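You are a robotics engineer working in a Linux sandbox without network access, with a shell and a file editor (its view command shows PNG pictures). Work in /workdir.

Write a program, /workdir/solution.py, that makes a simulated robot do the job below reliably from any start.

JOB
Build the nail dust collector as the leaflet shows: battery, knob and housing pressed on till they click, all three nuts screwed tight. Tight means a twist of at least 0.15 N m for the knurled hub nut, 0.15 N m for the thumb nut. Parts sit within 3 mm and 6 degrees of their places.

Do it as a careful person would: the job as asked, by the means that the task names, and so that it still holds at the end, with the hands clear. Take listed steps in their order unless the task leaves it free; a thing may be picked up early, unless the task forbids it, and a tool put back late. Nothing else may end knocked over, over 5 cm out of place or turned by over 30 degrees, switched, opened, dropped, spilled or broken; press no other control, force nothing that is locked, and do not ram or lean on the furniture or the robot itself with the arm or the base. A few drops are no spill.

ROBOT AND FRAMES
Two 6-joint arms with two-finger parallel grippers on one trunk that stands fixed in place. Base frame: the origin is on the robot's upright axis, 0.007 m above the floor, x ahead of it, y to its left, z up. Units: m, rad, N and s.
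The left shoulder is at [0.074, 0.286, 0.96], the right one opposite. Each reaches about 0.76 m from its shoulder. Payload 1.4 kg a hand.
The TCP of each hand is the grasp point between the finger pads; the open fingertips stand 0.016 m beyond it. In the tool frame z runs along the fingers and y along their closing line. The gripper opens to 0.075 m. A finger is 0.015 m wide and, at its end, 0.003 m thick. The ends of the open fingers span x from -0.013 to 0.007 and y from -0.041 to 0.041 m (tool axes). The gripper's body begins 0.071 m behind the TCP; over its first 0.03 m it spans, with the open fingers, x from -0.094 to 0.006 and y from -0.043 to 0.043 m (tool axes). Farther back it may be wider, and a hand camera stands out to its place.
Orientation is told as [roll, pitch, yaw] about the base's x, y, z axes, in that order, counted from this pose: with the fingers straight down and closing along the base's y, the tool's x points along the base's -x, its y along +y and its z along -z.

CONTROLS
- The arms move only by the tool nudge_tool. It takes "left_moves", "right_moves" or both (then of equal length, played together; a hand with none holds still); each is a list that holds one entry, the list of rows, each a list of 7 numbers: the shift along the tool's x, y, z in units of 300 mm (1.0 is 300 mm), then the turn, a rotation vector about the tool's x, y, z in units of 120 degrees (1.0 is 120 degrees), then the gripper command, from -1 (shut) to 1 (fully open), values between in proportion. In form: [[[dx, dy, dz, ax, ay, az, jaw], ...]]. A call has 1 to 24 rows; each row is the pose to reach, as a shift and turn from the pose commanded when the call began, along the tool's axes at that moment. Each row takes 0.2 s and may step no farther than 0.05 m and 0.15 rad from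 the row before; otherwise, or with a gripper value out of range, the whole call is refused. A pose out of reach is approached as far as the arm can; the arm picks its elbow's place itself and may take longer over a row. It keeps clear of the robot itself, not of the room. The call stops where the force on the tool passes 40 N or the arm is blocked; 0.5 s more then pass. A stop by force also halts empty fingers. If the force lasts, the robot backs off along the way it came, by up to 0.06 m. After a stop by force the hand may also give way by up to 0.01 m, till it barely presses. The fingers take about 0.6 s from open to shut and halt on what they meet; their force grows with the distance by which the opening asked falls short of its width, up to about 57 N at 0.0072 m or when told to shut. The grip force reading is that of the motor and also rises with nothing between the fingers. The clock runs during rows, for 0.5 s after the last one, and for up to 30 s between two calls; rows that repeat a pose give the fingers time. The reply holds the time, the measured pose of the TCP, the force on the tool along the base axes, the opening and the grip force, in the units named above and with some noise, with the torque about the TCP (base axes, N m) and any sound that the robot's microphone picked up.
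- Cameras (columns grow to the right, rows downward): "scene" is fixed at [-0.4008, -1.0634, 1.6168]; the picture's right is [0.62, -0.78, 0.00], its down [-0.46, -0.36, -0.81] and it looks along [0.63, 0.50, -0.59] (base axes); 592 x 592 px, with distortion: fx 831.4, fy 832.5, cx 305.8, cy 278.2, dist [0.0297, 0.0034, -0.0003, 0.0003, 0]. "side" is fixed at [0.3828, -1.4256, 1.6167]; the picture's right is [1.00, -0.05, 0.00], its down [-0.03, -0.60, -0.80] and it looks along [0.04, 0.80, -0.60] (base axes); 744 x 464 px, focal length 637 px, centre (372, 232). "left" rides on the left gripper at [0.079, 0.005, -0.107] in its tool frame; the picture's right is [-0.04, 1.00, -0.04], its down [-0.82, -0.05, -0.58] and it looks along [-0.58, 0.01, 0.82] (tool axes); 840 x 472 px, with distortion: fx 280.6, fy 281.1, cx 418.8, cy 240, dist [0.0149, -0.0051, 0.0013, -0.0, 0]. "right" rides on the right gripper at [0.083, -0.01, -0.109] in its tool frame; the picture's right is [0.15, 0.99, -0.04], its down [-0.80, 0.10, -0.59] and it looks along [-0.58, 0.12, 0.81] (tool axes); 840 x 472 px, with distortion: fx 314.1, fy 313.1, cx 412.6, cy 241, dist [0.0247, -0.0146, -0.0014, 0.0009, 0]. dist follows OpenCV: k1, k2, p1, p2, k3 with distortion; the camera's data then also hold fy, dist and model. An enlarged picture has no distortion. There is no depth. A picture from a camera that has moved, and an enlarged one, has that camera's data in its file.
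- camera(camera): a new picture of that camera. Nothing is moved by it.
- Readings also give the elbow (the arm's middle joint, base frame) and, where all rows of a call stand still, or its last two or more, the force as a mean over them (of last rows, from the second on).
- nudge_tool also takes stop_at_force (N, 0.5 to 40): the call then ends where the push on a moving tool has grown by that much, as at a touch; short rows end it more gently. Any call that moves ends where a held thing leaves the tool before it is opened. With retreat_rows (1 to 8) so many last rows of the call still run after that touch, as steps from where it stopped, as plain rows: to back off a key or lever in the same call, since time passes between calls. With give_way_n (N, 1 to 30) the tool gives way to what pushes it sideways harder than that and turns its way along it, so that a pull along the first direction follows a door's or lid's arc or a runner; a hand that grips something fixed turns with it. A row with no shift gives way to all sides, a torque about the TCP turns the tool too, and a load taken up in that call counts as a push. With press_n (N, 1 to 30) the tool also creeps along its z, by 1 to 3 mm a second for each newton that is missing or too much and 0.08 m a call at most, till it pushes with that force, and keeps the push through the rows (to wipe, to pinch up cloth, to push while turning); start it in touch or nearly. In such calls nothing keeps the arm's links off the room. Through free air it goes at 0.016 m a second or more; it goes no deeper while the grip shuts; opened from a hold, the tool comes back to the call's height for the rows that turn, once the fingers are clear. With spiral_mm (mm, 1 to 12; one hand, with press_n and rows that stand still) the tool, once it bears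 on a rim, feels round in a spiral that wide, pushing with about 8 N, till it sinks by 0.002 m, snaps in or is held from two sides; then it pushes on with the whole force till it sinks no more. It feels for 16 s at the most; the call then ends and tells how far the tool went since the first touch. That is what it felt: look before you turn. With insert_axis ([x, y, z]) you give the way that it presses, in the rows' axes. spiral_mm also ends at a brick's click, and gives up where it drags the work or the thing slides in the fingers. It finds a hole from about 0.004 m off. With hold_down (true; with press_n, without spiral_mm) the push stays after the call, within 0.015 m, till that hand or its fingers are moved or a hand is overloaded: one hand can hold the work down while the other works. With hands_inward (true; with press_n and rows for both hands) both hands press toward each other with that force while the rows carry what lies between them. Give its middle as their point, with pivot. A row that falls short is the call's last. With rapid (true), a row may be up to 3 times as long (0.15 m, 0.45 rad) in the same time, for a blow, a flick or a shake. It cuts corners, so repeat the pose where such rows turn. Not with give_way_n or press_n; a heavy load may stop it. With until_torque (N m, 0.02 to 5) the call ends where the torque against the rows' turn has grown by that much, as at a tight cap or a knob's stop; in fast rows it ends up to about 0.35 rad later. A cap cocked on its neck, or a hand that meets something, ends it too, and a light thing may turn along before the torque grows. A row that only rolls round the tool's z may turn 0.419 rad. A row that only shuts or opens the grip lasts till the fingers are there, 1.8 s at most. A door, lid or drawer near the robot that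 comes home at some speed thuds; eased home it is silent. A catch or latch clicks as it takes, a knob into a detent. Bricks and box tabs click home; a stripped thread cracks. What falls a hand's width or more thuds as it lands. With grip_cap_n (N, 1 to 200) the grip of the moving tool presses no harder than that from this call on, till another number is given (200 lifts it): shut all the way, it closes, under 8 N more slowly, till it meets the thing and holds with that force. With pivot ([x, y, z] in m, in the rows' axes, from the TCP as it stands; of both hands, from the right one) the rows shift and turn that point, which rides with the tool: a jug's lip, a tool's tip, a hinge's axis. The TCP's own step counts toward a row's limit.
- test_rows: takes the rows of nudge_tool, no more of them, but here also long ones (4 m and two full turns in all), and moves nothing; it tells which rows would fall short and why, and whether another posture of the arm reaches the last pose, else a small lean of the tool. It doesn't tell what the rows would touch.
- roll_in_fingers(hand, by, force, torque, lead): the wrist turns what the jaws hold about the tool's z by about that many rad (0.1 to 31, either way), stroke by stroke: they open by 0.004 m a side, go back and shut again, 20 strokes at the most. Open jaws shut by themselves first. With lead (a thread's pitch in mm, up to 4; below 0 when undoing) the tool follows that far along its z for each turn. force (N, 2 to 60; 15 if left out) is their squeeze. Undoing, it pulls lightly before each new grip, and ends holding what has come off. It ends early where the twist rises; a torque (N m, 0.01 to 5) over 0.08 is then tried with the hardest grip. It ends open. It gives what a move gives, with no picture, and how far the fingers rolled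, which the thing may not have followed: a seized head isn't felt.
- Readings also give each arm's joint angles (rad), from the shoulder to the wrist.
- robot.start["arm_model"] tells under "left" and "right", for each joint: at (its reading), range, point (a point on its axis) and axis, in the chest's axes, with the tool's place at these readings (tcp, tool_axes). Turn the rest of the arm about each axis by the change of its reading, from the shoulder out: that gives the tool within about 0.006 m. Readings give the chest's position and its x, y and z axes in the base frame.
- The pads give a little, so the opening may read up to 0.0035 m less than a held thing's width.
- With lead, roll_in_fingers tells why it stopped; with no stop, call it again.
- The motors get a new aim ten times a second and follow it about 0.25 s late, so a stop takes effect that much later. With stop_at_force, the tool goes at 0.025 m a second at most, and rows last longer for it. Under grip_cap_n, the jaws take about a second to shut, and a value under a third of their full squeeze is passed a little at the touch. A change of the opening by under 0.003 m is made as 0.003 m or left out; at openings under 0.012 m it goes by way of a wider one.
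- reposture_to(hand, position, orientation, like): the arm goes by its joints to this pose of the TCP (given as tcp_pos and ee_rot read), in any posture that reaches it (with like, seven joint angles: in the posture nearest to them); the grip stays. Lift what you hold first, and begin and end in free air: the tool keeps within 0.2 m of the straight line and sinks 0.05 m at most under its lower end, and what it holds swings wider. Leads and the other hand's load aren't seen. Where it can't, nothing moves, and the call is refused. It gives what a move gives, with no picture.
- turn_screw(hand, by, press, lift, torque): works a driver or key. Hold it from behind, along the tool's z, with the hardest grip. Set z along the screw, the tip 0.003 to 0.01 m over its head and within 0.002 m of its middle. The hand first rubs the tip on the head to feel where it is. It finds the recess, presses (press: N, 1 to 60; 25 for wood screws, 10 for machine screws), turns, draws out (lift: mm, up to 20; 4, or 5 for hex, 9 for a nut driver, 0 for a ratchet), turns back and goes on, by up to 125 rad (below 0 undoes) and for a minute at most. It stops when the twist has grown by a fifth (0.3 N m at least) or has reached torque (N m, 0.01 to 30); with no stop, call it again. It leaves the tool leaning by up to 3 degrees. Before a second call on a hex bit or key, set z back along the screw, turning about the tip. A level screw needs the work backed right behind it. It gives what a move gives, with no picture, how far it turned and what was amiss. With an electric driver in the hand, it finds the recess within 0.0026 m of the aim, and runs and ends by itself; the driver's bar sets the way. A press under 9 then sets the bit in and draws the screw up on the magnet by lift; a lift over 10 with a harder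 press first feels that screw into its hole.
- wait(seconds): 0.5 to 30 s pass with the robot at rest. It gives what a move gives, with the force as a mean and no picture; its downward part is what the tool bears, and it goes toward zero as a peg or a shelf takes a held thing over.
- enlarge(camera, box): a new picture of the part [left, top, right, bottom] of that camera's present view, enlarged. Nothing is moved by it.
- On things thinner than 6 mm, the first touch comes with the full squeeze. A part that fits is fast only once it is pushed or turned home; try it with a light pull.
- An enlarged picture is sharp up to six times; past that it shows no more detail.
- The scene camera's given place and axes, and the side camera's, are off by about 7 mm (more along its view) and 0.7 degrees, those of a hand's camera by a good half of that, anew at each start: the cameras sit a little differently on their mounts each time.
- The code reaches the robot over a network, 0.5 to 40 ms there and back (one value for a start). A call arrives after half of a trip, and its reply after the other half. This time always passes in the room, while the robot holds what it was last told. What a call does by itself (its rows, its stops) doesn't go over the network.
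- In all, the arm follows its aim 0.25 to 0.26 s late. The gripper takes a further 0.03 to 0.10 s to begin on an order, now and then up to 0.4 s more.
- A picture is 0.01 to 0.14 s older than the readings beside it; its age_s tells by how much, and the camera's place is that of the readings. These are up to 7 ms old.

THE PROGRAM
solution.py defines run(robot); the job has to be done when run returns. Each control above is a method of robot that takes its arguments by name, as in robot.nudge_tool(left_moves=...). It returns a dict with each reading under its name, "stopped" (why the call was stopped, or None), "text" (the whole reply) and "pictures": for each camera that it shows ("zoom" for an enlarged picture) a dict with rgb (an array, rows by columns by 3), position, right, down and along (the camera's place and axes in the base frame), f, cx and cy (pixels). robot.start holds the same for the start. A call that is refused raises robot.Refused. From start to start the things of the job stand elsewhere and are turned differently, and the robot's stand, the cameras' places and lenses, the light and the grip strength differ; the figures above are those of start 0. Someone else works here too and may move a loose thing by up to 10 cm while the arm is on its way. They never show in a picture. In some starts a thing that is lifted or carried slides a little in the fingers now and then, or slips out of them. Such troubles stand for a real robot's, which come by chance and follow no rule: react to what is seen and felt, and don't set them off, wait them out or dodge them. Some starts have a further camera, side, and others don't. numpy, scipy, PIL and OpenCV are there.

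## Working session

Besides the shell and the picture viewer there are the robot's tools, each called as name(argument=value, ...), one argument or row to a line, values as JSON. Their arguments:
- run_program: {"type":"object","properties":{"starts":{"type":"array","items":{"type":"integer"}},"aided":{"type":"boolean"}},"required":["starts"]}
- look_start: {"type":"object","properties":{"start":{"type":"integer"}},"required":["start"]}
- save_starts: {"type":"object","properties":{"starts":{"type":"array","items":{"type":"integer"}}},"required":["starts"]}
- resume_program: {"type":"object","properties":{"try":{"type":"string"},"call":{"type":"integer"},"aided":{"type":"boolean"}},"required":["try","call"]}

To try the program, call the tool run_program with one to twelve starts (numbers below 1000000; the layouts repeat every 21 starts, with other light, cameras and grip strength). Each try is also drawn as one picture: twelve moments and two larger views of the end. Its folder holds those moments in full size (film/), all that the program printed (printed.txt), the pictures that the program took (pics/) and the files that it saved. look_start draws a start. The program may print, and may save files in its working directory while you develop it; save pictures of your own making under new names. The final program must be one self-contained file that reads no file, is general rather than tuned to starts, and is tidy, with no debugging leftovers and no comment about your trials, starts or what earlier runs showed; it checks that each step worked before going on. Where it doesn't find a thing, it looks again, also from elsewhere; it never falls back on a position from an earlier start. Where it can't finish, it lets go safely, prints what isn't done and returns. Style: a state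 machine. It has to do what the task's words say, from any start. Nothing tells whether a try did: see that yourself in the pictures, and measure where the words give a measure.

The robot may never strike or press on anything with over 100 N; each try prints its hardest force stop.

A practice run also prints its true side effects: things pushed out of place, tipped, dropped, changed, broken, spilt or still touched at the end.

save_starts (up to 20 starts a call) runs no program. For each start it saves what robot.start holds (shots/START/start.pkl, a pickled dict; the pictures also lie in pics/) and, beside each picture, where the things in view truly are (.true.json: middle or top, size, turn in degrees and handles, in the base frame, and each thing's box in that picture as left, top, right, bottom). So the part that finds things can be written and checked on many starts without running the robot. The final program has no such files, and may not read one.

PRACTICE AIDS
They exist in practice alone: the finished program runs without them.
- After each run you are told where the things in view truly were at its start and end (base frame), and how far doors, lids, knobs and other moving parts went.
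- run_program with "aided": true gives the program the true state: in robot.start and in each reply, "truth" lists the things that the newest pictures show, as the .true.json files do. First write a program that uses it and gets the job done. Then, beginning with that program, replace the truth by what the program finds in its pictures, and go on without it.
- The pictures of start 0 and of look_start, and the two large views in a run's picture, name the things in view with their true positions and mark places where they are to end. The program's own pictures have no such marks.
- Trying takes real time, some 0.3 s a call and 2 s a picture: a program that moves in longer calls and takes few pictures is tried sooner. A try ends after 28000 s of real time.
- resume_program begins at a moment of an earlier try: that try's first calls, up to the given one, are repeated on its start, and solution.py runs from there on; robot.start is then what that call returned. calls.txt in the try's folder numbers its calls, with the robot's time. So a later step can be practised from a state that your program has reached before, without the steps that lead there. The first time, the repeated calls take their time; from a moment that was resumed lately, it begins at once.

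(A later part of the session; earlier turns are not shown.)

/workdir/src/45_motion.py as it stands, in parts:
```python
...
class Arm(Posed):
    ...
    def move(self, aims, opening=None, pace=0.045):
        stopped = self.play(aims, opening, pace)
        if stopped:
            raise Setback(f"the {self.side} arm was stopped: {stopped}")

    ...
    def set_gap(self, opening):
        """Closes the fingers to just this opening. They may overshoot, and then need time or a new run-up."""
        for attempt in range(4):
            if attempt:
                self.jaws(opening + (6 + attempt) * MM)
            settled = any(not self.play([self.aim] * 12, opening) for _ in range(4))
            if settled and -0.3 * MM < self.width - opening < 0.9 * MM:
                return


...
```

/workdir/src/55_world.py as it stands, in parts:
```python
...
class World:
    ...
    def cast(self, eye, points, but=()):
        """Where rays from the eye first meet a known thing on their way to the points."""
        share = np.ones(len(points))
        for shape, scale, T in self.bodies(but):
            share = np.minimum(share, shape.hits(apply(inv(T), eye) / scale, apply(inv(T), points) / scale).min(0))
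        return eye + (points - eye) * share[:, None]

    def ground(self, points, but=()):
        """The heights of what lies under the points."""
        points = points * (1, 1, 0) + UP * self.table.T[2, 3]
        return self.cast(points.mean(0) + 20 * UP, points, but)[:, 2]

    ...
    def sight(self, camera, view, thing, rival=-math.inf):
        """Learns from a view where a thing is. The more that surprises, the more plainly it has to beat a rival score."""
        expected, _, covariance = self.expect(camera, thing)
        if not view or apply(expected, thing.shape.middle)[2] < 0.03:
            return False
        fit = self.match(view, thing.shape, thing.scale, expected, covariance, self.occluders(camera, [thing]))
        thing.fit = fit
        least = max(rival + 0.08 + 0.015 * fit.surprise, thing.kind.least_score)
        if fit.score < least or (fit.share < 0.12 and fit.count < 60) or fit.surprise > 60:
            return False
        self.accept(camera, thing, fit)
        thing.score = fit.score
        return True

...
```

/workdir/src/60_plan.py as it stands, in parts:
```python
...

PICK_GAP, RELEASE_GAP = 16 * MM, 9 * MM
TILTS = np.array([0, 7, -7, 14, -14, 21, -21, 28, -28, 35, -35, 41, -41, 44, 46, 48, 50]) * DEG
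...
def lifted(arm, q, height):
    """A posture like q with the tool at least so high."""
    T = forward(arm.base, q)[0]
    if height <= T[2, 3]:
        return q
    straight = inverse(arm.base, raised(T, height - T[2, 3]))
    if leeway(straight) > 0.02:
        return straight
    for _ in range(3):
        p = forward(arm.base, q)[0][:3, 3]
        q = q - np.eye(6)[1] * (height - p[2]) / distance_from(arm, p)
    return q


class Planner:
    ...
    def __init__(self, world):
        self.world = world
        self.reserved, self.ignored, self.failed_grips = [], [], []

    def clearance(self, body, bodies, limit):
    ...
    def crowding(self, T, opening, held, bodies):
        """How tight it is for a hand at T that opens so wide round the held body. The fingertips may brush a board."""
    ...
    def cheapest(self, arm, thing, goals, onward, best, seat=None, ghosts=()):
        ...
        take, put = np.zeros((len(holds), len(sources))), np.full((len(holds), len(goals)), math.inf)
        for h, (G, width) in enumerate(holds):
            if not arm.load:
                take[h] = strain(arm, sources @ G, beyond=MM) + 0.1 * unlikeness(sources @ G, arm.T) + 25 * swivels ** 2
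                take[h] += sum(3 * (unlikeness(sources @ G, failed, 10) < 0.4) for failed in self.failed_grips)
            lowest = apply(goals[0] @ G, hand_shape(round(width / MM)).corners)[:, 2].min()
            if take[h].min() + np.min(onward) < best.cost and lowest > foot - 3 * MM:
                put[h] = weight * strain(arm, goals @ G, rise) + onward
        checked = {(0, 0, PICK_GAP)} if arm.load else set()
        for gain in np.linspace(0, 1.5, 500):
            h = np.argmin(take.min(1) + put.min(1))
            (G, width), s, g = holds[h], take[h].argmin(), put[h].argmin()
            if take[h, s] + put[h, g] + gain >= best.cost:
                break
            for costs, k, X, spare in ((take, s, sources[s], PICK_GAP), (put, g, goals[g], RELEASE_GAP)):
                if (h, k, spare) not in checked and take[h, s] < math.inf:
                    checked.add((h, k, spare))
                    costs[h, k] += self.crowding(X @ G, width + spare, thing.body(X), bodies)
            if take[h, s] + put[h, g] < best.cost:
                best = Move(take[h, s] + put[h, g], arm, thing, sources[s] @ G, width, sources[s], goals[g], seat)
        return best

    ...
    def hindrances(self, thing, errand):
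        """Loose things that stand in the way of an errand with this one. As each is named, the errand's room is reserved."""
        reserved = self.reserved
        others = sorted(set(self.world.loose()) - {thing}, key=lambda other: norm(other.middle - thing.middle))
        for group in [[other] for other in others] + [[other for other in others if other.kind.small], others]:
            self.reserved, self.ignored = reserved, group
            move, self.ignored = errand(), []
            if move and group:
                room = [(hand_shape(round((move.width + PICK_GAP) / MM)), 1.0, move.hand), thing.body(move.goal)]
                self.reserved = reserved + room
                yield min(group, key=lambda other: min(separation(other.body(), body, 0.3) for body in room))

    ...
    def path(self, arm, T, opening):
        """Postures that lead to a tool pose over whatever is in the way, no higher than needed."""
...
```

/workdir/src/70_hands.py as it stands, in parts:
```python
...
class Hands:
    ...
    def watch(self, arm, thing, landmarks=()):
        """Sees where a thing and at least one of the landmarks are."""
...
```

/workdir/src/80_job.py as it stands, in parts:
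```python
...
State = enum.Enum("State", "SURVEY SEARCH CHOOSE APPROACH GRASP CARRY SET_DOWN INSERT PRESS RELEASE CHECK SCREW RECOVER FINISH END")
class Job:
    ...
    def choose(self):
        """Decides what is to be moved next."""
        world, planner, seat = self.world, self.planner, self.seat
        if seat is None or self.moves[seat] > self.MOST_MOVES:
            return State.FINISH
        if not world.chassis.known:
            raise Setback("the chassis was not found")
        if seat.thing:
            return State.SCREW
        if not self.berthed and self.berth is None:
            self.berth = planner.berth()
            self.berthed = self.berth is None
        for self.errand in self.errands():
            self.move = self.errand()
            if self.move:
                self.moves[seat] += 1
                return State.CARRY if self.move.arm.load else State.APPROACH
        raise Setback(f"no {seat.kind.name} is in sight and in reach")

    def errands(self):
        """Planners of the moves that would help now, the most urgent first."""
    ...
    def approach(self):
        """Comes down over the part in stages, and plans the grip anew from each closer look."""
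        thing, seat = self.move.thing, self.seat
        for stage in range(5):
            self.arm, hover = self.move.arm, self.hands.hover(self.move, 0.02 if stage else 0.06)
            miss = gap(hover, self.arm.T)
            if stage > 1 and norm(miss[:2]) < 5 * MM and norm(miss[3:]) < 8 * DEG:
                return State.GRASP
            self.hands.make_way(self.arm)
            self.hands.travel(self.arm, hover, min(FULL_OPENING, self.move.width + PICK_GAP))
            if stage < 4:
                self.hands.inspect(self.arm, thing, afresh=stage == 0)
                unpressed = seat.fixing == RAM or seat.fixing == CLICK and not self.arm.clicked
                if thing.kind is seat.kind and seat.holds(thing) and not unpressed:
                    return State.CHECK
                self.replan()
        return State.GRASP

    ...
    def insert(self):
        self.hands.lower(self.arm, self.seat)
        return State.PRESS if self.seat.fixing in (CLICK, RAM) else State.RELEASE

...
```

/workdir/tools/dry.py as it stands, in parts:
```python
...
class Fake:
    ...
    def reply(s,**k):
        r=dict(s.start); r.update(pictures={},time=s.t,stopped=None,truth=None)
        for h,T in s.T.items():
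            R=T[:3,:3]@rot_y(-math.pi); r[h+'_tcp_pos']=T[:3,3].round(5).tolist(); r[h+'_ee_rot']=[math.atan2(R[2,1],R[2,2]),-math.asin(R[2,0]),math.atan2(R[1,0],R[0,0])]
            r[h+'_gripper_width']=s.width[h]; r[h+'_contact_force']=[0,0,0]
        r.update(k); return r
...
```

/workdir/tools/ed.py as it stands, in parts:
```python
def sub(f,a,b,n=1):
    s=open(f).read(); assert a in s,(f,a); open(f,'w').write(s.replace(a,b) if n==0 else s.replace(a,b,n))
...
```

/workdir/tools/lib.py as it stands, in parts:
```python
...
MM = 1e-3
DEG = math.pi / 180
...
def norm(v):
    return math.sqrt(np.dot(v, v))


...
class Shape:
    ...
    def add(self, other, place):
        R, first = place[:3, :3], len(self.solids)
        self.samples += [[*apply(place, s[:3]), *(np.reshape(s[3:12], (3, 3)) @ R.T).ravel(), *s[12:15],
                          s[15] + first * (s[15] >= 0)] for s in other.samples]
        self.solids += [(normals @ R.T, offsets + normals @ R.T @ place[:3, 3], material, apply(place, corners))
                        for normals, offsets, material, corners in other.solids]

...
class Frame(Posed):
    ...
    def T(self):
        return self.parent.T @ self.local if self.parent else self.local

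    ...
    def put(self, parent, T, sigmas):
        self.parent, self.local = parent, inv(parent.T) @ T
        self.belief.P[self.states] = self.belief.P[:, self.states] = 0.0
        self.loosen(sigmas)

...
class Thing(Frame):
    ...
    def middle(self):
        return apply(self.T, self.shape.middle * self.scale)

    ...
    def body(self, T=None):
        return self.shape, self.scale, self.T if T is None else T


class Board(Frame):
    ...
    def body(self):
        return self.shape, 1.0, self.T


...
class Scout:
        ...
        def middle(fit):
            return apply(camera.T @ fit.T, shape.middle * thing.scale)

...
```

```bash
cd /workdir && export OMP_NUM_THREADS=1 && cat > /tmp/e.py <<'E'
import sys; sys.path.insert(0,'tools')
from ed import *
sub('src/45_motion.py','''        for attempt in range(4):
            if attempt:''','''        for attempt in range(7):
            if attempt:''')
f='src/55_world.py'
sub(f,'''    def ground(self, points''','''    def hides(self, thing, eye):
        return norm(self.cast(eye, thing.middle[None], [thing])[0] - thing.middle) > thing.shape.extent

    def ground(self, points''')
sub(f,'0.015 * fit.surprise, thing.kind.least_score)','0.015 * fit.surprise, 0.37 if thing.seat else thing.kind.least_score)')
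f='src/60_plan.py'
sub(f,'PICK_GAP, RELEASE_GAP = 16 * MM, 9 * MM','PICK_GAPS, RELEASE_GAP = (16 * MM, 9 * MM), 9 * MM')
sub(f,'''self.reserved, self.ignored, self.failed_grips = [], [], []
''','''self.reserved, self.ignored, self.failed_grips, self.pick_gap = [], [], [], PICK_GAPS[0]
''')
sub(f,'checked = {(0, 0, PICK_GAP)} if arm.load else set()','taken, placed = {(0, 0)} if arm.load else set(), set()')
sub(f,'''            for costs, k, X, spare in ((take, s, sources[s], PICK_GAP), (put, g, goals[g], RELEASE_GAP)):
                if (h, k, spare) not in checked and take[h, s] < math.inf:
                    checked.add((h, k, spare))
                    costs[h, k] += self.crowding(X @ G, width + spare, thing.body(X), bodies)
''','''            if (h, s) not in taken:
                taken.add((h, s))
                take[h, s] += self.crowding(sources[s] @ G, width + self.pick_gap, thing.body(sources[s]), bodies)
                if take[h, s] < math.inf and self.world.hides(thing, (sources[s] @ G @ arm.camera.local)[:3, 3]):
                    take[h, s] += 4
            if (h, g) not in placed and take[h, s] < math.inf:
                placed.add((h, g))
                put[h, g] += self.crowding(goals[g] @ G, width + RELEASE_GAP, thing.body(goals[g]), bodies)
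''')
sub(f,'(move.width + PICK_GAP)','(move.width + self.pick_gap)')
f='src/70_hands.py'
sub(f,'''        for _ in range(3):
            self.watch(arm, thing)
            miss''','''        for _ in range(3):
            if not self.world.hides(thing, arm.camera.T[:3, 3]):
                self.watch(arm, thing)
            miss''')
f='src/80_job.py'
sub(f,'self.move.width + PICK_GAP','self.move.width + self.planner.pick_gap')
sub(f,'norm(miss[3:]) < 8 * DEG','norm(miss[3:]) < 4 * DEG')
sub(f,'''        for self.errand in self.errands():
            self.move = self.errand()
            if self.move:
                self.moves[seat] += 1
                return State.CARRY if self.move.arm.load else State.APPROACH
''','''        for planner.pick_gap in PICK_GAPS:
            for self.errand in self.errands():
                self.move = self.errand()
                if self.move:
                    self.moves[seat] += 1
                    return State.CARRY if self.move.arm.load else State.APPROACH
''')
sub('tools/dry.py',"r[h+'_contact_force']=[0,0,0]","r[h+'_contact_force']=[0,0,0]; r[h+'_grip_force']=5")
E
python /tmp/e.py; grep -n "PICK_GAP" src/*.py tools/*.py exp/*.py | grep -v lib.py | cut -c1-120; time ./dr
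```

```text
src/60_plan.py:5:PICK_GAPS, RELEASE_GAP = (16 * MM, 9 * MM), 9 * MM
src/60_plan.py:88:        self.reserved, self.ignored, self.failed_grips, self.pick_gap = [], [], [], PICK_GAPS[0]
src/80_job.py:90:        for planner.pick_gap in PICK_GAPS:
exp/p1.py:22:    op = hold.width + PICK_GAP
exp/p2.py:28:    op = hold.width + PICK_GAP
exp/p2.py:120:        a, src = pl.best(arm, thing, h, turned(thing.T, 2), PICK_GAP, .04, 99)
exp/p2.py:184:                h = Hold(ch, g, tilt); c.append((pl.best(arm, ch, h, [ch.T], PICK_GAP, .04, 99)[0], h))
exp/p3.py:28:    op = hold.width + PICK_GAP
exp/p3.py:127:        a, src = pl.best(arm, thing, h, turned(thing.T, 2), PICK_GAP, .04, 99)
exp/s1.py:22:                h = Hold(ch, g, tilt); c.append((pl.best(arm, ch, h, [ch.T], PICK_GAP, .04, 99)[0], h))
exp/sol016.py:1365:PICK_GAP, RELEASE_GAP = 16 * MM, 9 * MM
exp/sol016.py:1474:        checked = {(0, 0, PICK_GAP)} if arm.load else set()
exp/sol016.py:1480:            for costs, k, X, spare in ((take, s, sources[s], PICK_GAP), (put, g, goals[g], RELEASE_GA
exp/sol016.py:2016:            self.hands.travel(self.arm, hover, min(FULL_OPENING, self.move.width + PICK_GAP))
exp/sol020.py:1429:PICK_GAP, RELEASE_GAP = 16 * MM, 9 * MM
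exp/sol020.py:1540:        checked = {(0, 0, PICK_GAP)} if arm.load else set()
exp/sol020.py:1546:            for costs, k, X, spare in ((take, s, sources[s], PICK_GAP), (put, g, goals[g], RELEASE_GA
exp/sol020.py:2100:            self.hands.travel(self.arm, hover, min(FULL_OPENING, self.move.width + PICK_GAP))
 9 CHOOSE: no damper is in sight and in reach
 1 Not done: damper put in place; motor put in place; impeller put in place; hub nut screwed tight; housing put in place; grille used crosswise to press the housing 
 1 0 moves 7 sim 218 cpu 52 r 0.505->0.505 hits 0  battR dampL
 1 2 moves 18 sim 518 cpu 13 r 0.447->0.447 hits 0  battR housL grilR
 1 4 moves 19 sim 545 cpu 12 r 0.426->0.426 hits 0  battR dampL housL grilR
 1 6 moves 21 sim 598 cpu 14 r 0.503->0.503 hits 0  battR dampL dampL impeL housL grilR
 1 8 moves 21 sim 600 cpu 16 r 0.398->0.398 hits 0  battR dampR motoL housL grilR nutR
 1 10 moves 25 sim 679 cpu 20 r 0.540->0.439 hits 6 (63, -0.2) motoR chasR filtR knobR battR dampL filtR grilR grilR nutR
 1 12 moves 19 sim 560 cpu 13 r 0.448->0.448 hits 0  battR dampL dampL grilR
 1 14 moves 23 sim 639 cpu 18 r 0.528->0.528 hits 18 (101, -3.3) battR dampL dampL impeR housL grilR grilR filtR
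 1 16 moves 19 sim 556 cpu 12 r 0.436->0.436 hits 0  battR dampL housL grilR
 1 18 moves 19 sim 544 cpu 14 r 0.589->0.479 hits 1 (17, -0.1) knobR chasR battR grilR
 1 20 moves 22 sim 628 cpu 13 r 0.484->0.484 hits 0  battR dampL dampL dampL impeR housL grilR
 1 1 moves 25 sim 674 cpu 20 r 0.552->0.461 hits 1 (32, -0.1) motoR knobR chasR battR dampL dampL housL grilR grilR filtR
 1 3 moves 21 sim 604 cpu 22 r 0.471->0.471 hits 15 (147, -0.7) battR dampL housL dampL dampL grilR
 1 5 moves 19 sim 568 cpu 13 r 0.497->0.497 hits 1 (188, -0.1) battR dampL nutR grilR
 1 7 moves 23 sim 629 cpu 16 r 0.518->0.446 hits 1 (17, -0.4) nutR chasR battR dampL dampL impeL housL grilR
 1 9 moves 19 sim 569 cpu 13 r 0.526->0.526 hits 0  battR dampR dampL grilR
 1 11 moves 21 sim 598 cpu 17 r 0.556->0.459 hits 0  chasR battR dampL grilR grilR nutR
 1 13 moves 18 sim 524 cpu 12 r 0.450->0.450 hits 0  battR housL grilR
 1 15 moves 17 sim 515 cpu 10 r 0.539->0.539 hits 18 (100, -1.8) battR grilR
 1 17 moves 23 sim 650 cpu 18 r 0.488->0.488 hits 0  battR dampL dampL dampL motoL impeR housL grilR
 1 19 moves 22 sim 607 cpu 16 r 0.457->0.457 hits 1 (333, -0.3) battR dampR dampL housL grilR grilR nutR
real	3m17.074s
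user	5m44.933s
sys	0m7.113s
```

```bash
cd /workdir && ./b exp/dev.py && python -c "import solution"
```

```text
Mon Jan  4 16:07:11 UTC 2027
```

run_program(
  starts=[190,191,192,196,197,198,200,203,206,207,208,209],
  aided=true,
)

```text
start 190: the program ran to its end; ended at 1337 s after 1118 calls; force stops 0; side effects: none; picture: runs/023_start190/film.png
truly, at the start (base frame, m): collector chassis middle [0.595, -0.165, 0.769], turned -85.0 degrees; fan damper middle [0.39, 0.033, 0.762], turned 138.0 degrees; fan damper middle [0.34, 0.22, 0.754], turned -130.0 degrees; fan damper middle [0.469, 0.363, 0.754], turned 167.0 degrees; fan damper middle [0.405, 0.273, 0.754], turned -132.0 degrees; fan motor middle [0.452, -0.219, 0.771], turned -13.0 degrees; impeller middle [0.483, 0.04, 0.765], turned 70.0 degrees; pleated filter middle [0.671, -0.353, 0.769], turned 91.0 degrees; top grille middle [0.677, -0.501, 0.765], turned 12.0 degrees; battery pack middle [0.415, -0.33, 0.77], turned -173.0 degrees; speed knob middle [0.424, -0.111, 0.756], turned -150.0 degrees; knurled hub nut middle [0.504, -0.584, 0.762], turned -157.0 degrees; fan housing middle [0.567, 0.185, 0.8], turned -80.0 degrees; thumb nut middle [0.593, -0.627, 0.755], turned 60.0 degrees; thumb nut middle [0.459, -0.5, 0.763], turned -103.0 degrees; fan board middle [0.534, 0.112, 0.752], turned -84.0 degrees
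truly, at the end (base frame, m): collector chassis middle [0.506, -0.18, 0.769], turned -86.0 degrees; fan damper middle [0.463, -0.117, 0.765], turned 133.0 degrees; fan damper middle [0.539, -0.112, 0.765], turned 178.0 degrees; fan damper middle [0.545, -0.189, 0.765], turned 51.0 degrees; fan damper middle [0.469, -0.194, 0.765], turned -139.0 degrees; fan motor middle [0.504, -0.153, 0.793], turned 5.0 degrees; impeller middle [0.504, -0.153, 0.796], turned 65.0 degrees; pleated filter middle [0.505, -0.153, 0.833], turned 95.0 degrees; top grille middle [0.505, -0.153, 0.839], turned 95.0 degrees; battery pack middle [0.535, -0.243, 0.787], turned -86.0 degrees; speed knob middle [0.476, -0.247, 0.789], turned -146.0 degrees; knurled hub nut middle [0.504, -0.153, 0.81], turned 145.0 degrees; fan housing middle [0.504, -0.153, 0.803], turned -85.0 degrees; thumb nut middle [0.571, -0.147, 0.841], turned -11.0 degrees; thumb nut middle [0.436, -0.159, 0.841], turned 163.0 degrees; fan board middle [0.534, 0.112, 0.752], turned -84.0 degrees
INSERT: the right arm was stopped: stopped in row 4 (right hand): the held thing left the tool; the commanded pose is now the measured one
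INSERT: the impeller did not go into its seat
APPROACH: the thumb nut is not where it was expected
The dust collector is built.

start 191: the program ran to its end; ended at 1220 s after 966 calls; force stops 0; side effects: none; picture: runs/023_start191/film.png
truly, at the start (base frame, m): collector chassis middle [0.498, -0.21, 0.764], turned -99.0 degrees; fan damper middle [0.379, -0.095, 0.749], turned 70.0 degrees; fan damper middle [0.344, -0.218, 0.749], turned 175.0 degrees; fan damper middle [0.356, 0.141, 0.749], turned 153.0 degrees; fan damper middle [0.346, -0.034, 0.756], turned 99.0 degrees; fan motor middle [0.42, 0.026, 0.774], turned -180.0 degrees; impeller middle [0.584, -0.043, 0.76], turned 90.0 degrees; pleated filter middle [0.484, -0.396, 0.764], turned 74.0 degrees; top grille middle [0.469, -0.62, 0.76], turned -144.0 degrees; battery pack middle [0.238, -0.509, 0.764], turned 169.0 degrees; speed knob middle [0.312, -0.255, 0.751], turned 59.0 degrees; knurled hub nut middle [0.291, -0.417, 0.757], turned -159.0 degrees; fan housing middle [0.588, 0.146, 0.794], turned -100.0 degrees; thumb nut middle [0.385, -0.235, 0.749], turned 51.0 degrees; thumb nut middle [0.312, -0.655, 0.749], turned -85.0 degrees; filter board middle [0.418, -0.472, 0.747], turned -101.0 degrees
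truly, at the end (base frame, m): collector chassis middle [0.499, -0.209, 0.764], turned -99.0 degrees; fan damper middle [0.471, -0.139, 0.76], turned 69.0 degrees; fan damper middle [0.546, -0.151, 0.76], turned 179.0 degrees; fan damper middle [0.534, -0.227, 0.76], turned 86.0 degrees; fan damper middle [0.459, -0.215, 0.76], turned 88.0 degrees; fan motor middle [0.503, -0.183, 0.787], turned 171.0 degrees; impeller middle [0.503, -0.184, 0.791], turned 81.0 degrees; pleated filter middle [0.503, -0.183, 0.827], turned 81.0 degrees; top grille middle [0.503, -0.184, 0.834], turned -99.0 degrees; battery pack middle [0.513, -0.277, 0.781], turned 80.0 degrees; speed knob middle [0.455, -0.268, 0.783], turned 80.0 degrees; knurled hub nut middle [0.503, -0.183, 0.805], turned -95.0 degrees; fan housing middle [0.503, -0.183, 0.798], turned -99.0 degrees; thumb nut middle [0.436, -0.172, 0.835], turned 180.0 degrees; thumb nut middle [0.569, -0.194, 0.835], turned -20.0 degrees; filter board middle [0.418, -0.472, 0.747], turned -101.0 degrees
INSERT: the right arm was stopped: stopped in row 1 (right hand): the held thing left the tool; the commanded pose is now the measured one
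The dust collector is built.

start 192: the program ran to its end; ended at 239 s after 95 calls; force stops 0; side effects: none; picture: runs/023_start192/film.png
truly, at the start (base frame, m): collector chassis middle [0.487, -0.101, 0.761], turned -106.0 degrees; fan damper middle [0.406, 0.32, 0.754], turned 113.0 degrees; fan damper middle [0.646, 0.112, 0.746], turned 78.0 degrees; fan damper middle [0.426, 0.407, 0.745], turned -28.0 degrees; fan damper middle [0.365, 0.334, 0.754], turned -177.0 degrees; fan motor middle [0.379, 0.145, 0.771], turned 79.0 degrees; impeller middle [0.502, 0.082, 0.757], turned -161.0 degrees; pleated filter middle [0.326, -0.073, 0.752], turned -102.0 degrees; top grille middle [0.461, -0.5, 0.757], turned -65.0 degrees; battery pack middle [0.214, -0.383, 0.763], turned 168.0 degrees; speed knob middle [0.338, -0.35, 0.756], turned 81.0 degrees; knurled hub nut middle [0.387, -0.29, 0.754], turned -177.0 degrees; fan housing middle [0.579, 0.219, 0.791], turned 32.0 degrees; thumb nut middle [0.281, -0.55, 0.746], turned -38.0 degrees; thumb nut middle [0.373, -0.238, 0.755], turned -83.0 degrees; filter board middle [0.384, -0.36, 0.744], turned -102.0 degrees
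truly, at the end (base frame, m): collector chassis middle [0.487, -0.101, 0.761], turned -106.0 degrees; fan damper middle [0.406, 0.32, 0.754], turned 113.0 degrees; fan damper middle [0.646, 0.112, 0.746], turned 78.0 degrees; fan damper middle [0.426, 0.407, 0.745], turned -28.0 degrees; fan damper middle [0.365, 0.334, 0.754], turned -177.0 degrees; fan motor middle [0.379, 0.145, 0.771], turned 79.0 degrees; impeller middle [0.502, 0.082, 0.757], turned -161.0 degrees; pleated filter middle [0.326, -0.073, 0.752], turned -102.0 degrees; top grille middle [0.461, -0.5, 0.757], turned -65.0 degrees; battery pack middle [0.214, -0.383, 0.763], turned 168.0 degrees; speed knob middle [0.436, -0.153, 0.78], turned 124.0 degrees; knurled hub nut middle [0.387, -0.29, 0.754], turned -177.0 degrees; fan housing middle [0.579, 0.219, 0.791], turned 32.0 degrees; thumb nut middle [0.281, -0.55, 0.746], turned -38.0 degrees; thumb nut middle [0.373, -0.238, 0.755], turned -83.0 degrees; filter board middle [0.384, -0.36, 0.744], turned -102.0 degrees
CHOOSE: no battery is in sight and in reach
CHOOSE: no battery is in sight and in reach
CHOOSE: no battery is in sight and in reach
CHOOSE: no battery is in sight and in reach
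CHOOSE: no battery is in sight and in reach
Not done: battery pressed on till it clicks; damper put in place; damper put in place; damper put in place; damper put in place; motor put in place; impeller put in place; hub nut screwed tight; housing put in place; grille used crosswise to press the housing home; filter put in place; grille put in place; thumb nut screwed tight; thumb nut screwed tight.

start 196: the program ran to its end; ended at 227 s after 228 calls; force stops 0; side effects: none; picture: runs/023_start196/film.png
truly, at the start (base frame, m): collector chassis middle [0.562, -0.171, 0.757], turned -90.0 degrees; fan damper middle [0.355, -0.058, 0.742], turned -118.0 degrees; fan damper middle [0.357, 0.195, 0.742], turned 32.0 degrees; fan damper middle [0.379, 0.244, 0.75], turned -15.0 degrees; fan damper middle [0.351, -0.154, 0.742], turned -34.0 degrees; fan motor middle [0.457, 0.031, 0.767], turned 51.0 degrees; impeller middle [0.592, 0.026, 0.753], turned -120.0 degrees; pleated filter middle [0.601, -0.382, 0.757], turned 78.0 degrees; top grille middle [0.562, -0.567, 0.753], turned 81.0 degrees; battery pack middle [0.411, -0.061, 0.757], turned -112.0 degrees; speed knob middle [0.393, -0.245, 0.744], turned 106.0 degrees; knurled hub nut middle [0.449, -0.168, 0.742], turned 60.0 degrees; fan housing middle [0.555, 0.186, 0.787], turned -29.0 degrees; thumb nut middle [0.408, -0.453, 0.751], turned 34.0 degrees; thumb nut middle [0.526, -0.352, 0.751], turned 8.0 degrees; fan board middle [0.518, 0.117, 0.741], turned -91.0 degrees
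truly, at the end (base frame, m): collector chassis middle [0.491, -0.18, 0.757], turned -90.0 degrees; fan damper middle [0.355, -0.058, 0.742], turned -118.0 degrees; fan damper middle [0.357, 0.195, 0.742], turned 32.0 degrees; fan damper middle [0.379, 0.244, 0.75], turned -15.0 degrees; fan damper middle [0.351, -0.154, 0.742], turned -34.0 degrees; fan motor middle [0.457, 0.031, 0.767], turned 51.0 degrees; impeller middle [0.592, 0.026, 0.753], turned -120.0 degrees; pleated filter middle [0.601, -0.382, 0.757], turned 78.0 degrees; top grille middle [0.617, -0.518, 0.753], turned 75.0 degrees; battery pack middle [0.421, -0.387, 0.765], turned 91.0 degrees; speed knob middle [0.393, -0.245, 0.744], turned 106.0 degrees; knurled hub nut middle [0.494, -0.446, 0.751], turned 10.0 degrees; fan housing middle [0.555, 0.186, 0.787], turned -29.0 degrees; thumb nut middle [0.408, -0.453, 0.751], turned 34.0 degrees; thumb nut middle [0.526, -0.352, 0.751], turned 8.0 degrees; filter board middle [0.517, -0.468, 0.741], turned -96.0 degrees
APPROACH: the knob is not where it was expected
APPROACH: the knob is not where it was expected
APPROACH: the knob is not where it was expected
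APPROACH: the knob is not where it was expected
APPROACH: the knob is not where it was expected
Not done: knob pressed on till it clicks; battery pressed on till it clicks; damper put in place; damper put in place; damper put in place; damper put in place; motor put in place; impeller put in place; hub nut screwed tight; housing put in place; grille used crosswise to press the housing home; filter put in place; grille put in place; thumb nut screwed tight; thumb nut screwed tight.

start 197: the program ran to its end; ended at 815 s after 690 calls; force stops 0; side effects: none; picture: runs/023_start197/film.png
truly, at the start (base frame, m): collector chassis middle [0.458, -0.297, 0.767], turned -100.0 degrees; fan damper middle [0.322, 0.093, 0.75], turned 139.0 degrees; fan damper middle [0.61, -0.04, 0.758], turned 45.0 degrees; fan damper middle [0.353, 0.03, 0.758], turned 175.0 degrees; fan damper middle [0.392, 0.068, 0.758], turned 107.0 degrees; fan motor middle [0.442, 0.207, 0.774], turned -111.0 degrees; impeller middle [0.5, -0.092, 0.762], turned -126.0 degrees; pleated filter middle [0.475, -0.52, 0.766], turned -17.0 degrees; top grille middle [0.455, -0.674, 0.762], turned 168.0 degrees; battery pack middle [0.274, -0.438, 0.77], turned 77.0 degrees; speed knob middle [0.344, -0.271, 0.753], turned 100.0 degrees; knurled hub nut middle [0.225, -0.571, 0.759], turned -25.0 degrees; fan housing middle [0.558, 0.064, 0.799], turned 77.0 degrees; thumb nut middle [0.339, -0.333, 0.751], turned -51.0 degrees; thumb nut middle [0.214, -0.644, 0.759], turned 88.0 degrees; fan board middle [0.488, 0.003, 0.749], turned -103.0 degrees
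truly, at the end (base frame, m): collector chassis middle [0.458, -0.297, 0.767], turned -100.0 degrees; fan damper middle [0.496, -0.316, 0.762], turned 109.0 degrees; fan damper middle [0.43, -0.221, 0.762], turned -4.0 degrees; fan damper middle [0.51, -0.235, 0.762], turned 142.0 degrees; fan damper middle [0.416, -0.302, 0.762], turned 37.0 degrees; fan motor middle [0.463, -0.269, 0.792], turned 171.0 degrees; impeller middle [0.464, -0.269, 0.795], turned -130.0 degrees; pleated filter middle [0.475, -0.52, 0.766], turned -17.0 degrees; top grille middle [0.462, -0.05, 0.762], turned -105.0 degrees; battery pack middle [0.472, -0.369, 0.786], turned 80.0 degrees; speed knob middle [0.41, -0.358, 0.787], turned 105.0 degrees; knurled hub nut middle [0.463, -0.269, 0.811], turned -44.0 degrees; fan housing middle [0.463, -0.269, 0.803], turned 80.0 degrees; thumb nut middle [0.339, -0.333, 0.751], turned -51.0 degrees; thumb nut middle [0.214, -0.644, 0.759], turned 88.0 degrees; filter board middle [0.366, -0.564, 0.749], turned -108.0 degrees
GRASP: the fingers missed the filter
GRASP: the fingers missed the filter
GRASP: the fingers missed the filter
GRASP: the fingers missed the filter
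GRASP: the fingers missed the filter
Not done: filter put in place; grille put in place; thumb nut screwed tight; thumb nut screwed tight.

start 198: the program ran to its end; ended at 1468 s after 1131 calls; force stops 0; side effects: none; picture: runs/023_start198/film.png
truly, at the start (base frame, m): collector chassis middle [0.535, -0.074, 0.76], turned -88.0 degrees; fan damper middle [0.479, 0.384, 0.744], turned 44.0 degrees; fan damper middle [0.56, 0.353, 0.744], turned -161.0 degrees; fan damper middle [0.381, 0.165, 0.744], turned 59.0 degrees; fan damper middle [0.653, -0.023, 0.744], turned -109.0 degrees; fan motor middle [0.486, 0.13, 0.769], turned -21.0 degrees; impeller middle [0.642, 0.08, 0.756], turned -135.0 degrees; pleated filter middle [0.553, -0.337, 0.76], turned 95.0 degrees; top grille middle [0.525, -0.481, 0.756], turned -112.0 degrees; battery pack middle [0.432, -0.236, 0.755], turned -10.0 degrees; speed knob middle [0.438, 0.018, 0.747], turned 24.0 degrees; knurled hub nut middle [0.371, -0.264, 0.745], turned 51.0 degrees; fan housing middle [0.617, 0.244, 0.789], turned -165.0 degrees; thumb nut middle [0.437, -0.172, 0.745], turned 39.0 degrees; thumb nut middle [0.378, -0.344, 0.754], turned -86.0 degrees; fan board middle [0.556, 0.188, 0.743], turned -93.0 degrees
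truly, at the end (base frame, m): collector chassis middle [0.533, -0.072, 0.76], turned -88.0 degrees; fan damper middle [0.571, -0.082, 0.756], turned -16.0 degrees; fan damper middle [0.497, -0.085, 0.756], turned -156.0 degrees; fan damper middle [0.494, -0.011, 0.756], turned 28.0 degrees; fan damper middle [0.568, -0.007, 0.756], turned -78.0 degrees; fan motor middle [0.532, -0.046, 0.783], turned 3.0 degrees; impeller middle [0.532, -0.046, 0.786], turned -166.0 degrees; pleated filter middle [0.532, -0.047, 0.821], turned 92.0 degrees; top grille middle [0.532, -0.047, 0.828], turned -88.0 degrees; battery pack middle [0.56, -0.135, 0.777], turned 93.0 degrees; speed knob middle [0.503, -0.137, 0.779], turned 39.0 degrees; knurled hub nut middle [0.532, -0.046, 0.8], turned -42.0 degrees; fan housing middle [0.532, -0.046, 0.793], turned 92.0 degrees; thumb nut middle [0.598, -0.044, 0.829], turned -151.0 degrees; thumb nut middle [0.466, -0.049, 0.829], turned 29.0 degrees; filter board middle [0.489, -0.406, 0.743], turned -87.0 degrees
INSERT: the damper could not be lined up
INSERT: the damper is not where it was expected
RELEASE: the thumb nut is not where it was expected
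The dust collector is built.

start 200: the program ran to its end; ended at 1306 s after 963 calls; force stops 0; side effects: none; picture: runs/023_start200/film.png
truly, at the start (base frame, m): collector chassis middle [0.573, -0.085, 0.758], turned -83.0 degrees; fan damper middle [0.326, 0.274, 0.75], turned -91.0 degrees; fan damper middle [0.348, 0.212, 0.75], turned 20.0 degrees; fan damper middle [0.369, 0.07, 0.75], turned -178.0 degrees; fan damper middle [0.392, 0.309, 0.75], turned -44.0 degrees; fan motor middle [0.453, 0.075, 0.768], turned 72.0 degrees; impeller middle [0.572, 0.09, 0.753], turned -117.0 degrees; pleated filter middle [0.646, -0.285, 0.757], turned 112.0 degrees; top grille middle [0.717, -0.463, 0.753], turned -113.0 degrees; battery pack middle [0.434, -0.274, 0.761], turned -158.0 degrees; speed knob middle [0.543, -0.225, 0.752], turned 124.0 degrees; knurled hub nut middle [0.466, -0.472, 0.75], turned -4.0 degrees; fan housing middle [0.551, 0.25, 0.789], turned 30.0 degrees; thumb nut middle [0.615, -0.565, 0.743], turned -5.0 degrees; thumb nut middle [0.481, -0.328, 0.751], turned 49.0 degrees; fan board middle [0.485, 0.177, 0.74], turned -80.0 degrees
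truly, at the end (base frame, m): collector chassis middle [0.469, -0.096, 0.758], turned -84.0 degrees; fan damper middle [0.431, -0.113, 0.754], turned -122.0 degrees; fan damper middle [0.501, -0.025, 0.754], turned -4.0 degrees; fan damper middle [0.422, -0.034, 0.754], turned -167.0 degrees; fan damper middle [0.51, -0.104, 0.754], turned -146.0 degrees; fan motor middle [0.466, -0.069, 0.782], turned 7.0 degrees; impeller middle [0.466, -0.069, 0.786], turned -159.0 degrees; pleated filter middle [0.466, -0.069, 0.824], turned 97.0 degrees; top grille middle [0.466, -0.069, 0.831], turned -84.0 degrees; battery pack middle [0.502, -0.16, 0.776], turned -84.0 degrees; speed knob middle [0.441, -0.167, 0.778], turned 131.0 degrees; knurled hub nut middle [0.466, -0.069, 0.801], turned -81.0 degrees; fan housing middle [0.466, -0.069, 0.793], turned -83.0 degrees; thumb nut middle [0.396, -0.077, 0.832], turned -93.0 degrees; thumb nut middle [0.536, -0.061, 0.832], turned -77.0 degrees; fan board middle [0.485, 0.177, 0.74], turned -80.0 degrees
The dust collector is built.

start 203: the program ran to its end; ended at 1000 s after 884 calls; force stops 0; side effects: none; picture: runs/023_start203/film.png
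truly, at the start (base frame, m): collector chassis middle [0.577, -0.194, 0.769], turned -98.0 degrees; fan damper middle [0.539, 0.193, 0.76], turned -123.0 degrees; fan damper middle [0.479, 0.087, 0.76], turned -177.0 degrees; fan damper middle [0.409, 0.131, 0.753], turned 85.0 degrees; fan damper middle [0.433, 0.107, 0.76], turned -92.0 degrees; fan motor middle [0.454, -0.084, 0.776], turned -17.0 degrees; impeller middle [0.655, -0.006, 0.763], turned -130.0 degrees; pleated filter middle [0.616, -0.442, 0.767], turned -18.0 degrees; top grille middle [0.582, -0.598, 0.763], turned 54.0 degrees; battery pack middle [0.42, -0.322, 0.772], turned -143.0 degrees; speed knob middle [0.431, -0.2, 0.755], turned -107.0 degrees; knurled hub nut middle [0.457, -0.496, 0.76], turned 73.0 degrees; fan housing middle [0.678, 0.133, 0.8], turned -90.0 degrees; thumb nut middle [0.326, -0.537, 0.753], turned -4.0 degrees; thumb nut middle [0.362, -0.635, 0.753], turned 34.0 degrees; fan board middle [0.561, 0.081, 0.75], turned -96.0 degrees
truly, at the end (base frame, m): collector chassis middle [0.577, -0.194, 0.769], turned -98.0 degrees; fan damper middle [0.616, -0.212, 0.764], turned 144.0 degrees; fan damper middle [0.546, -0.119, 0.764], turned 153.0 degrees; fan damper middle [0.535, -0.2, 0.764], turned 1.0 degrees; fan damper middle [0.627, -0.131, 0.764], turned -90.0 degrees; fan motor middle [0.581, -0.165, 0.794], turned -8.0 degrees; impeller middle [0.581, -0.166, 0.797], turned -152.0 degrees; pleated filter middle [0.616, -0.442, 0.767], turned -18.0 degrees; top grille middle [0.455, -0.416, 0.763], turned -15.0 degrees; battery pack middle [0.593, -0.266, 0.788], turned 82.0 degrees; speed knob middle [0.531, -0.257, 0.789], turned -101.0 degrees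; knurled hub nut middle [0.581, -0.165, 0.813], turned -46.0 degrees; fan housing middle [0.581, -0.166, 0.806], turned -100.0 degrees; thumb nut middle [0.326, -0.537, 0.753], turned -4.0 degrees; thumb nut middle [0.362, -0.635, 0.753], turned 34.0 degrees; filter board middle [0.507, -0.466, 0.75], turned -96.0 degrees
CARRY: the right arm was stopped: stopped in row 9 (right hand): the held thing left the tool; the commanded pose is now the measured one
GRASP: the right arm was stopped: stopped in row 3 (right hand): the held thing left the tool; the commanded pose is now the measured one
GRASP: the right arm was stopped: stopped in row 3 (right hand): the held thing left the tool; the commanded pose is now the measured one
INSERT: the grille has turned between the fingers
INSERT: the grille has turned between the fingers
INSERT: the grille is not where it was expected
INSERT: the grille has turned between the fingers
FINISH: the right arm was stopped: stopped in row 15 (right hand): the held thing left the tool; the commanded pose is now the measured one
Not done: grille used crosswise to press the housing home; filter put in place; grille put in place; thumb nut screwed tight; thumb nut screwed tight.

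start 206: the program ran to its end; ended at 494 s after 379 calls; force stops 0; side effects: none; picture: runs/023_start206/film.png
truly, at the start (base frame, m): collector chassis middle [0.528, -0.163, 0.766], turned -99.0 degrees; fan damper middle [0.54, 0.29, 0.751], turned 127.0 degrees; fan damper middle [0.386, -0.092, 0.751], turned -157.0 degrees; fan damper middle [0.496, 0.32, 0.751], turned -36.0 degrees; fan damper middle [0.385, 0.301, 0.751], turned -152.0 degrees; fan motor middle [0.42, 0.17, 0.775], turned -121.0 degrees; impeller middle [0.626, 0.011, 0.762], turned 117.0 degrees; pleated filter middle [0.566, -0.361, 0.765], turned -77.0 degrees; top grille middle [0.622, -0.549, 0.762], turned 5.0 degrees; battery pack middle [0.416, -0.429, 0.769], turned 95.0 degrees; speed knob middle [0.367, -0.186, 0.753], turned -93.0 degrees; knurled hub nut middle [0.409, -0.135, 0.751], turned 151.0 degrees; fan housing middle [0.63, 0.157, 0.796], turned 102.0 degrees; thumb nut middle [0.353, -0.64, 0.752], turned -115.0 degrees; thumb nut middle [0.564, -0.654, 0.752], turned -88.0 degrees; filter board middle [0.499, -0.443, 0.749], turned -86.0 degrees
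truly, at the end (base frame, m): collector chassis middle [0.528, -0.163, 0.766], turned -99.0 degrees; fan damper middle [0.575, -0.105, 0.762], turned 89.0 degrees; fan damper middle [0.501, -0.093, 0.762], turned 166.0 degrees; fan damper middle [0.445, -0.215, 0.752], turned -112.0 degrees; fan damper middle [0.489, -0.168, 0.762], turned 168.0 degrees; fan motor middle [0.42, 0.17, 0.775], turned -121.0 degrees; impeller middle [0.626, 0.011, 0.762], turned 117.0 degrees; pleated filter middle [0.566, -0.361, 0.765], turned -77.0 degrees; top grille middle [0.622, -0.549, 0.762], turned 5.0 degrees; battery pack middle [0.543, -0.23, 0.784], turned -99.0 degrees; speed knob middle [0.485, -0.221, 0.786], turned -87.0 degrees; knurled hub nut middle [0.409, -0.135, 0.751], turned 151.0 degrees; fan housing middle [0.63, 0.157, 0.796], turned 102.0 degrees; thumb nut middle [0.353, -0.64, 0.752], turned -115.0 degrees; thumb nut middle [0.564, -0.654, 0.752], turned -88.0 degrees; filter board middle [0.499, -0.443, 0.749], turned -86.0 degrees
CARRY: the right arm was stopped: stopped in row 9 (right hand): the held thing left the tool; the commanded pose is now the measured one
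INSERT: the damper has turned between the fingers
INSERT: the damper has slipped out of the fingers
CHOOSE: no damper is in sight and in reach
CHOOSE: no damper is in sight and in reach
CHOOSE: no damper is in sight and in reach
Not done: damper put in place; motor put in place; impeller put in place; hub nut screwed tight; housing put in place; grille used crosswise to press the housing home; filter put in place; grille put in place; thumb nut screwed tight; thumb nut screwed tight.

start 207: the program ran to its end; ended at 1527 s after 1212 calls; force stops 0; side effects: none; picture: runs/023_start207/film.png
truly, at the start (base frame, m): collector chassis middle [0.609, -0.088, 0.755], turned -97.0 degrees; fan damper middle [0.473, 0.191, 0.747], turned 14.0 degrees; fan damper middle [0.404, 0.092, 0.739], turned 74.0 degrees; fan damper middle [0.443, 0.241, 0.747], turned 7.0 degrees; fan damper middle [0.396, 0.013, 0.739], turned 68.0 degrees; fan motor middle [0.515, 0.099, 0.765], turned -44.0 degrees; impeller middle [0.66, 0.083, 0.751], turned -138.0 degrees; pleated filter middle [0.638, -0.293, 0.755], turned 82.0 degrees; top grille middle [0.638, -0.457, 0.751], turned -46.0 degrees; battery pack middle [0.415, -0.275, 0.756], turned 180.0 degrees; speed knob middle [0.433, -0.119, 0.742], turned -177.0 degrees; knurled hub nut middle [0.51, -0.241, 0.748], turned -156.0 degrees; fan housing middle [0.566, 0.243, 0.785], turned 102.0 degrees; thumb nut middle [0.471, -0.274, 0.748], turned -176.0 degrees; thumb nut middle [0.435, -0.552, 0.74], turned -125.0 degrees; fan board middle [0.546, 0.182, 0.738], turned -81.0 degrees
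truly, at the end (base frame, m): collector chassis middle [0.499, -0.093, 0.755], turned -86.0 degrees; fan damper middle [0.461, -0.107, 0.751], turned -63.0 degrees; fan damper middle [0.533, -0.025, 0.751], turned 60.0 degrees; fan damper middle [0.538, -0.102, 0.751], turned -63.0 degrees; fan damper middle [0.456, -0.031, 0.751], turned 87.0 degrees; fan motor middle [0.497, -0.066, 0.779], turned -86.0 degrees; impeller middle [0.497, -0.067, 0.782], turned -161.0 degrees; pleated filter middle [0.497, -0.066, 0.819], turned 93.0 degrees; top grille middle [0.497, -0.067, 0.826], turned 93.0 degrees; battery pack middle [0.528, -0.157, 0.773], turned -86.0 degrees; speed knob middle [0.468, -0.16, 0.775], turned -173.0 degrees; knurled hub nut middle [0.497, -0.066, 0.796], turned -164.0 degrees; fan housing middle [0.497, -0.066, 0.789], turned 93.0 degrees; thumb nut middle [0.565, -0.062, 0.827], turned -177.0 degrees; thumb nut middle [0.429, -0.07, 0.827], turned -105.0 degrees; fan board middle [0.546, 0.182, 0.738], turned -81.0 degrees
GRASP: the battery is not where it was expected
INSERT: the filter did not go into its seat
The dust collector is built.

start 208: the program ran to its end; ended at 1402 s after 1096 calls; force stops 0; side effects: none; picture: runs/023_start208/film.png
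truly, at the start (base frame, m): collector chassis middle [0.507, -0.207, 0.752], turned -93.0 degrees; fan damper middle [0.34, 0.068, 0.744], turned -16.0 degrees; fan damper middle [0.362, 0.105, 0.744], turned 15.0 degrees; fan damper middle [0.644, -0.12, 0.736], turned 107.0 degrees; fan damper middle [0.52, 0.247, 0.736], turned -138.0 degrees; fan motor middle [0.374, -0.274, 0.753], turned -179.0 degrees; impeller middle [0.566, -0.024, 0.747], turned 89.0 degrees; pleated filter middle [0.575, -0.395, 0.751], turned 169.0 degrees; top grille middle [0.626, -0.546, 0.747], turned -172.0 degrees; battery pack middle [0.39, -0.432, 0.755], turned 84.0 degrees; speed knob middle [0.323, -0.447, 0.739], turned -74.0 degrees; knurled hub nut middle [0.338, -0.609, 0.737], turned 118.0 degrees; fan housing middle [0.532, 0.109, 0.781], turned -176.0 degrees; thumb nut middle [0.659, -0.265, 0.737], turned -177.0 degrees; thumb nut middle [0.486, -0.693, 0.737], turned 93.0 degrees; filter board middle [0.505, -0.473, 0.735], turned -88.0 degrees
truly, at the end (base frame, m): collector chassis middle [0.505, -0.206, 0.752], turned -92.0 degrees; fan damper middle [0.544, -0.143, 0.747], turned -55.0 degrees; fan damper middle [0.467, -0.217, 0.747], turned 26.0 degrees; fan damper middle [0.469, -0.141, 0.747], turned 109.0 degrees; fan damper middle [0.542, -0.219, 0.747], turned 80.0 degrees; fan motor middle [0.506, -0.18, 0.775], turned 178.0 degrees; impeller middle [0.507, -0.18, 0.778], turned 75.0 degrees; pleated filter middle [0.506, -0.18, 0.814], turned -92.0 degrees; top grille middle [0.505, -0.18, 0.821], turned 88.0 degrees; battery pack middle [0.527, -0.271, 0.769], turned -92.0 degrees; speed knob middle [0.469, -0.269, 0.771], turned 74.0 degrees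; knurled hub nut middle [0.506, -0.18, 0.792], turned 24.0 degrees; fan housing middle [0.506, -0.18, 0.785], turned 88.0 degrees; thumb nut middle [0.572, -0.182, 0.822], turned 19.0 degrees; thumb nut middle [0.439, -0.178, 0.822], turned 18.0 degrees; filter board middle [0.505, -0.473, 0.735], turned -88.0 degrees
The dust collector is built.

start 209: the program ran to its end; ended at 1607 s after 1287 calls; force stops 0; side effects: none; picture: runs/023_start209/film.png
truly, at the start (base frame, m): collector chassis middle [0.535, -0.209, 0.764], turned -85.0 degrees; fan damper middle [0.538, 0.107, 0.755], turned -119.0 degrees; fan damper middle [0.469, 0.153, 0.755], turned 83.0 degrees; fan damper middle [0.58, 0.251, 0.747], turned -54.0 degrees; fan damper middle [0.431, -0.101, 0.747], turned 143.0 degrees; fan motor middle [0.518, -0.005, 0.774], turned -30.0 degrees; impeller middle [0.665, -0.008, 0.759], turned -63.0 degrees; pleated filter middle [0.448, -0.392, 0.763], turned 12.0 degrees; top grille middle [0.493, -0.554, 0.759], turned 21.0 degrees; battery pack middle [0.337, -0.339, 0.767], turned 158.0 degrees; speed knob middle [0.385, -0.185, 0.75], turned -105.0 degrees; knurled hub nut middle [0.315, -0.561, 0.756], turned 81.0 degrees; fan housing middle [0.718, 0.104, 0.795], turned -95.0 degrees; thumb nut middle [0.278, -0.471, 0.748], turned -5.0 degrees; thumb nut middle [0.36, -0.519, 0.756], turned -96.0 degrees; filter board middle [0.462, -0.482, 0.746], turned -95.0 degrees
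truly, at the end (base frame, m): collector chassis middle [0.536, -0.208, 0.764], turned -86.0 degrees; fan damper middle [0.496, -0.223, 0.759], turned -151.0 degrees; fan damper middle [0.571, -0.137, 0.759], turned 87.0 degrees; fan damper middle [0.49, -0.143, 0.759], turned 143.0 degrees; fan motor middle [0.534, -0.18, 0.788], turned -85.0 degrees; impeller middle [0.534, -0.18, 0.792], turned -56.0 degrees; pleated filter middle [0.533, -0.18, 0.83], turned 95.0 degrees; top grille middle [0.534, -0.18, 0.837], turned -85.0 degrees; battery pack middle [0.567, -0.274, 0.782], turned -86.0 degrees; speed knob middle [0.505, -0.279, 0.784], turned -101.0 degrees; knurled hub nut middle [0.534, -0.18, 0.807], turned 67.0 degrees; fan housing middle [0.534, -0.18, 0.799], turned -85.0 degrees; thumb nut middle [0.462, -0.186, 0.839], turned -20.0 degrees; thumb nut middle [0.605, -0.173, 0.839], turned -130.0 degrees; filter board middle [0.462, -0.482, 0.746], turned -95.0 degrees
APPROACH: the damper is not where it was expected
APPROACH: the damper is not where it was expected
GRASP: the damper has slipped out of the fingers
GRASP: the fingers missed the damper
The dust collector is built.
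```

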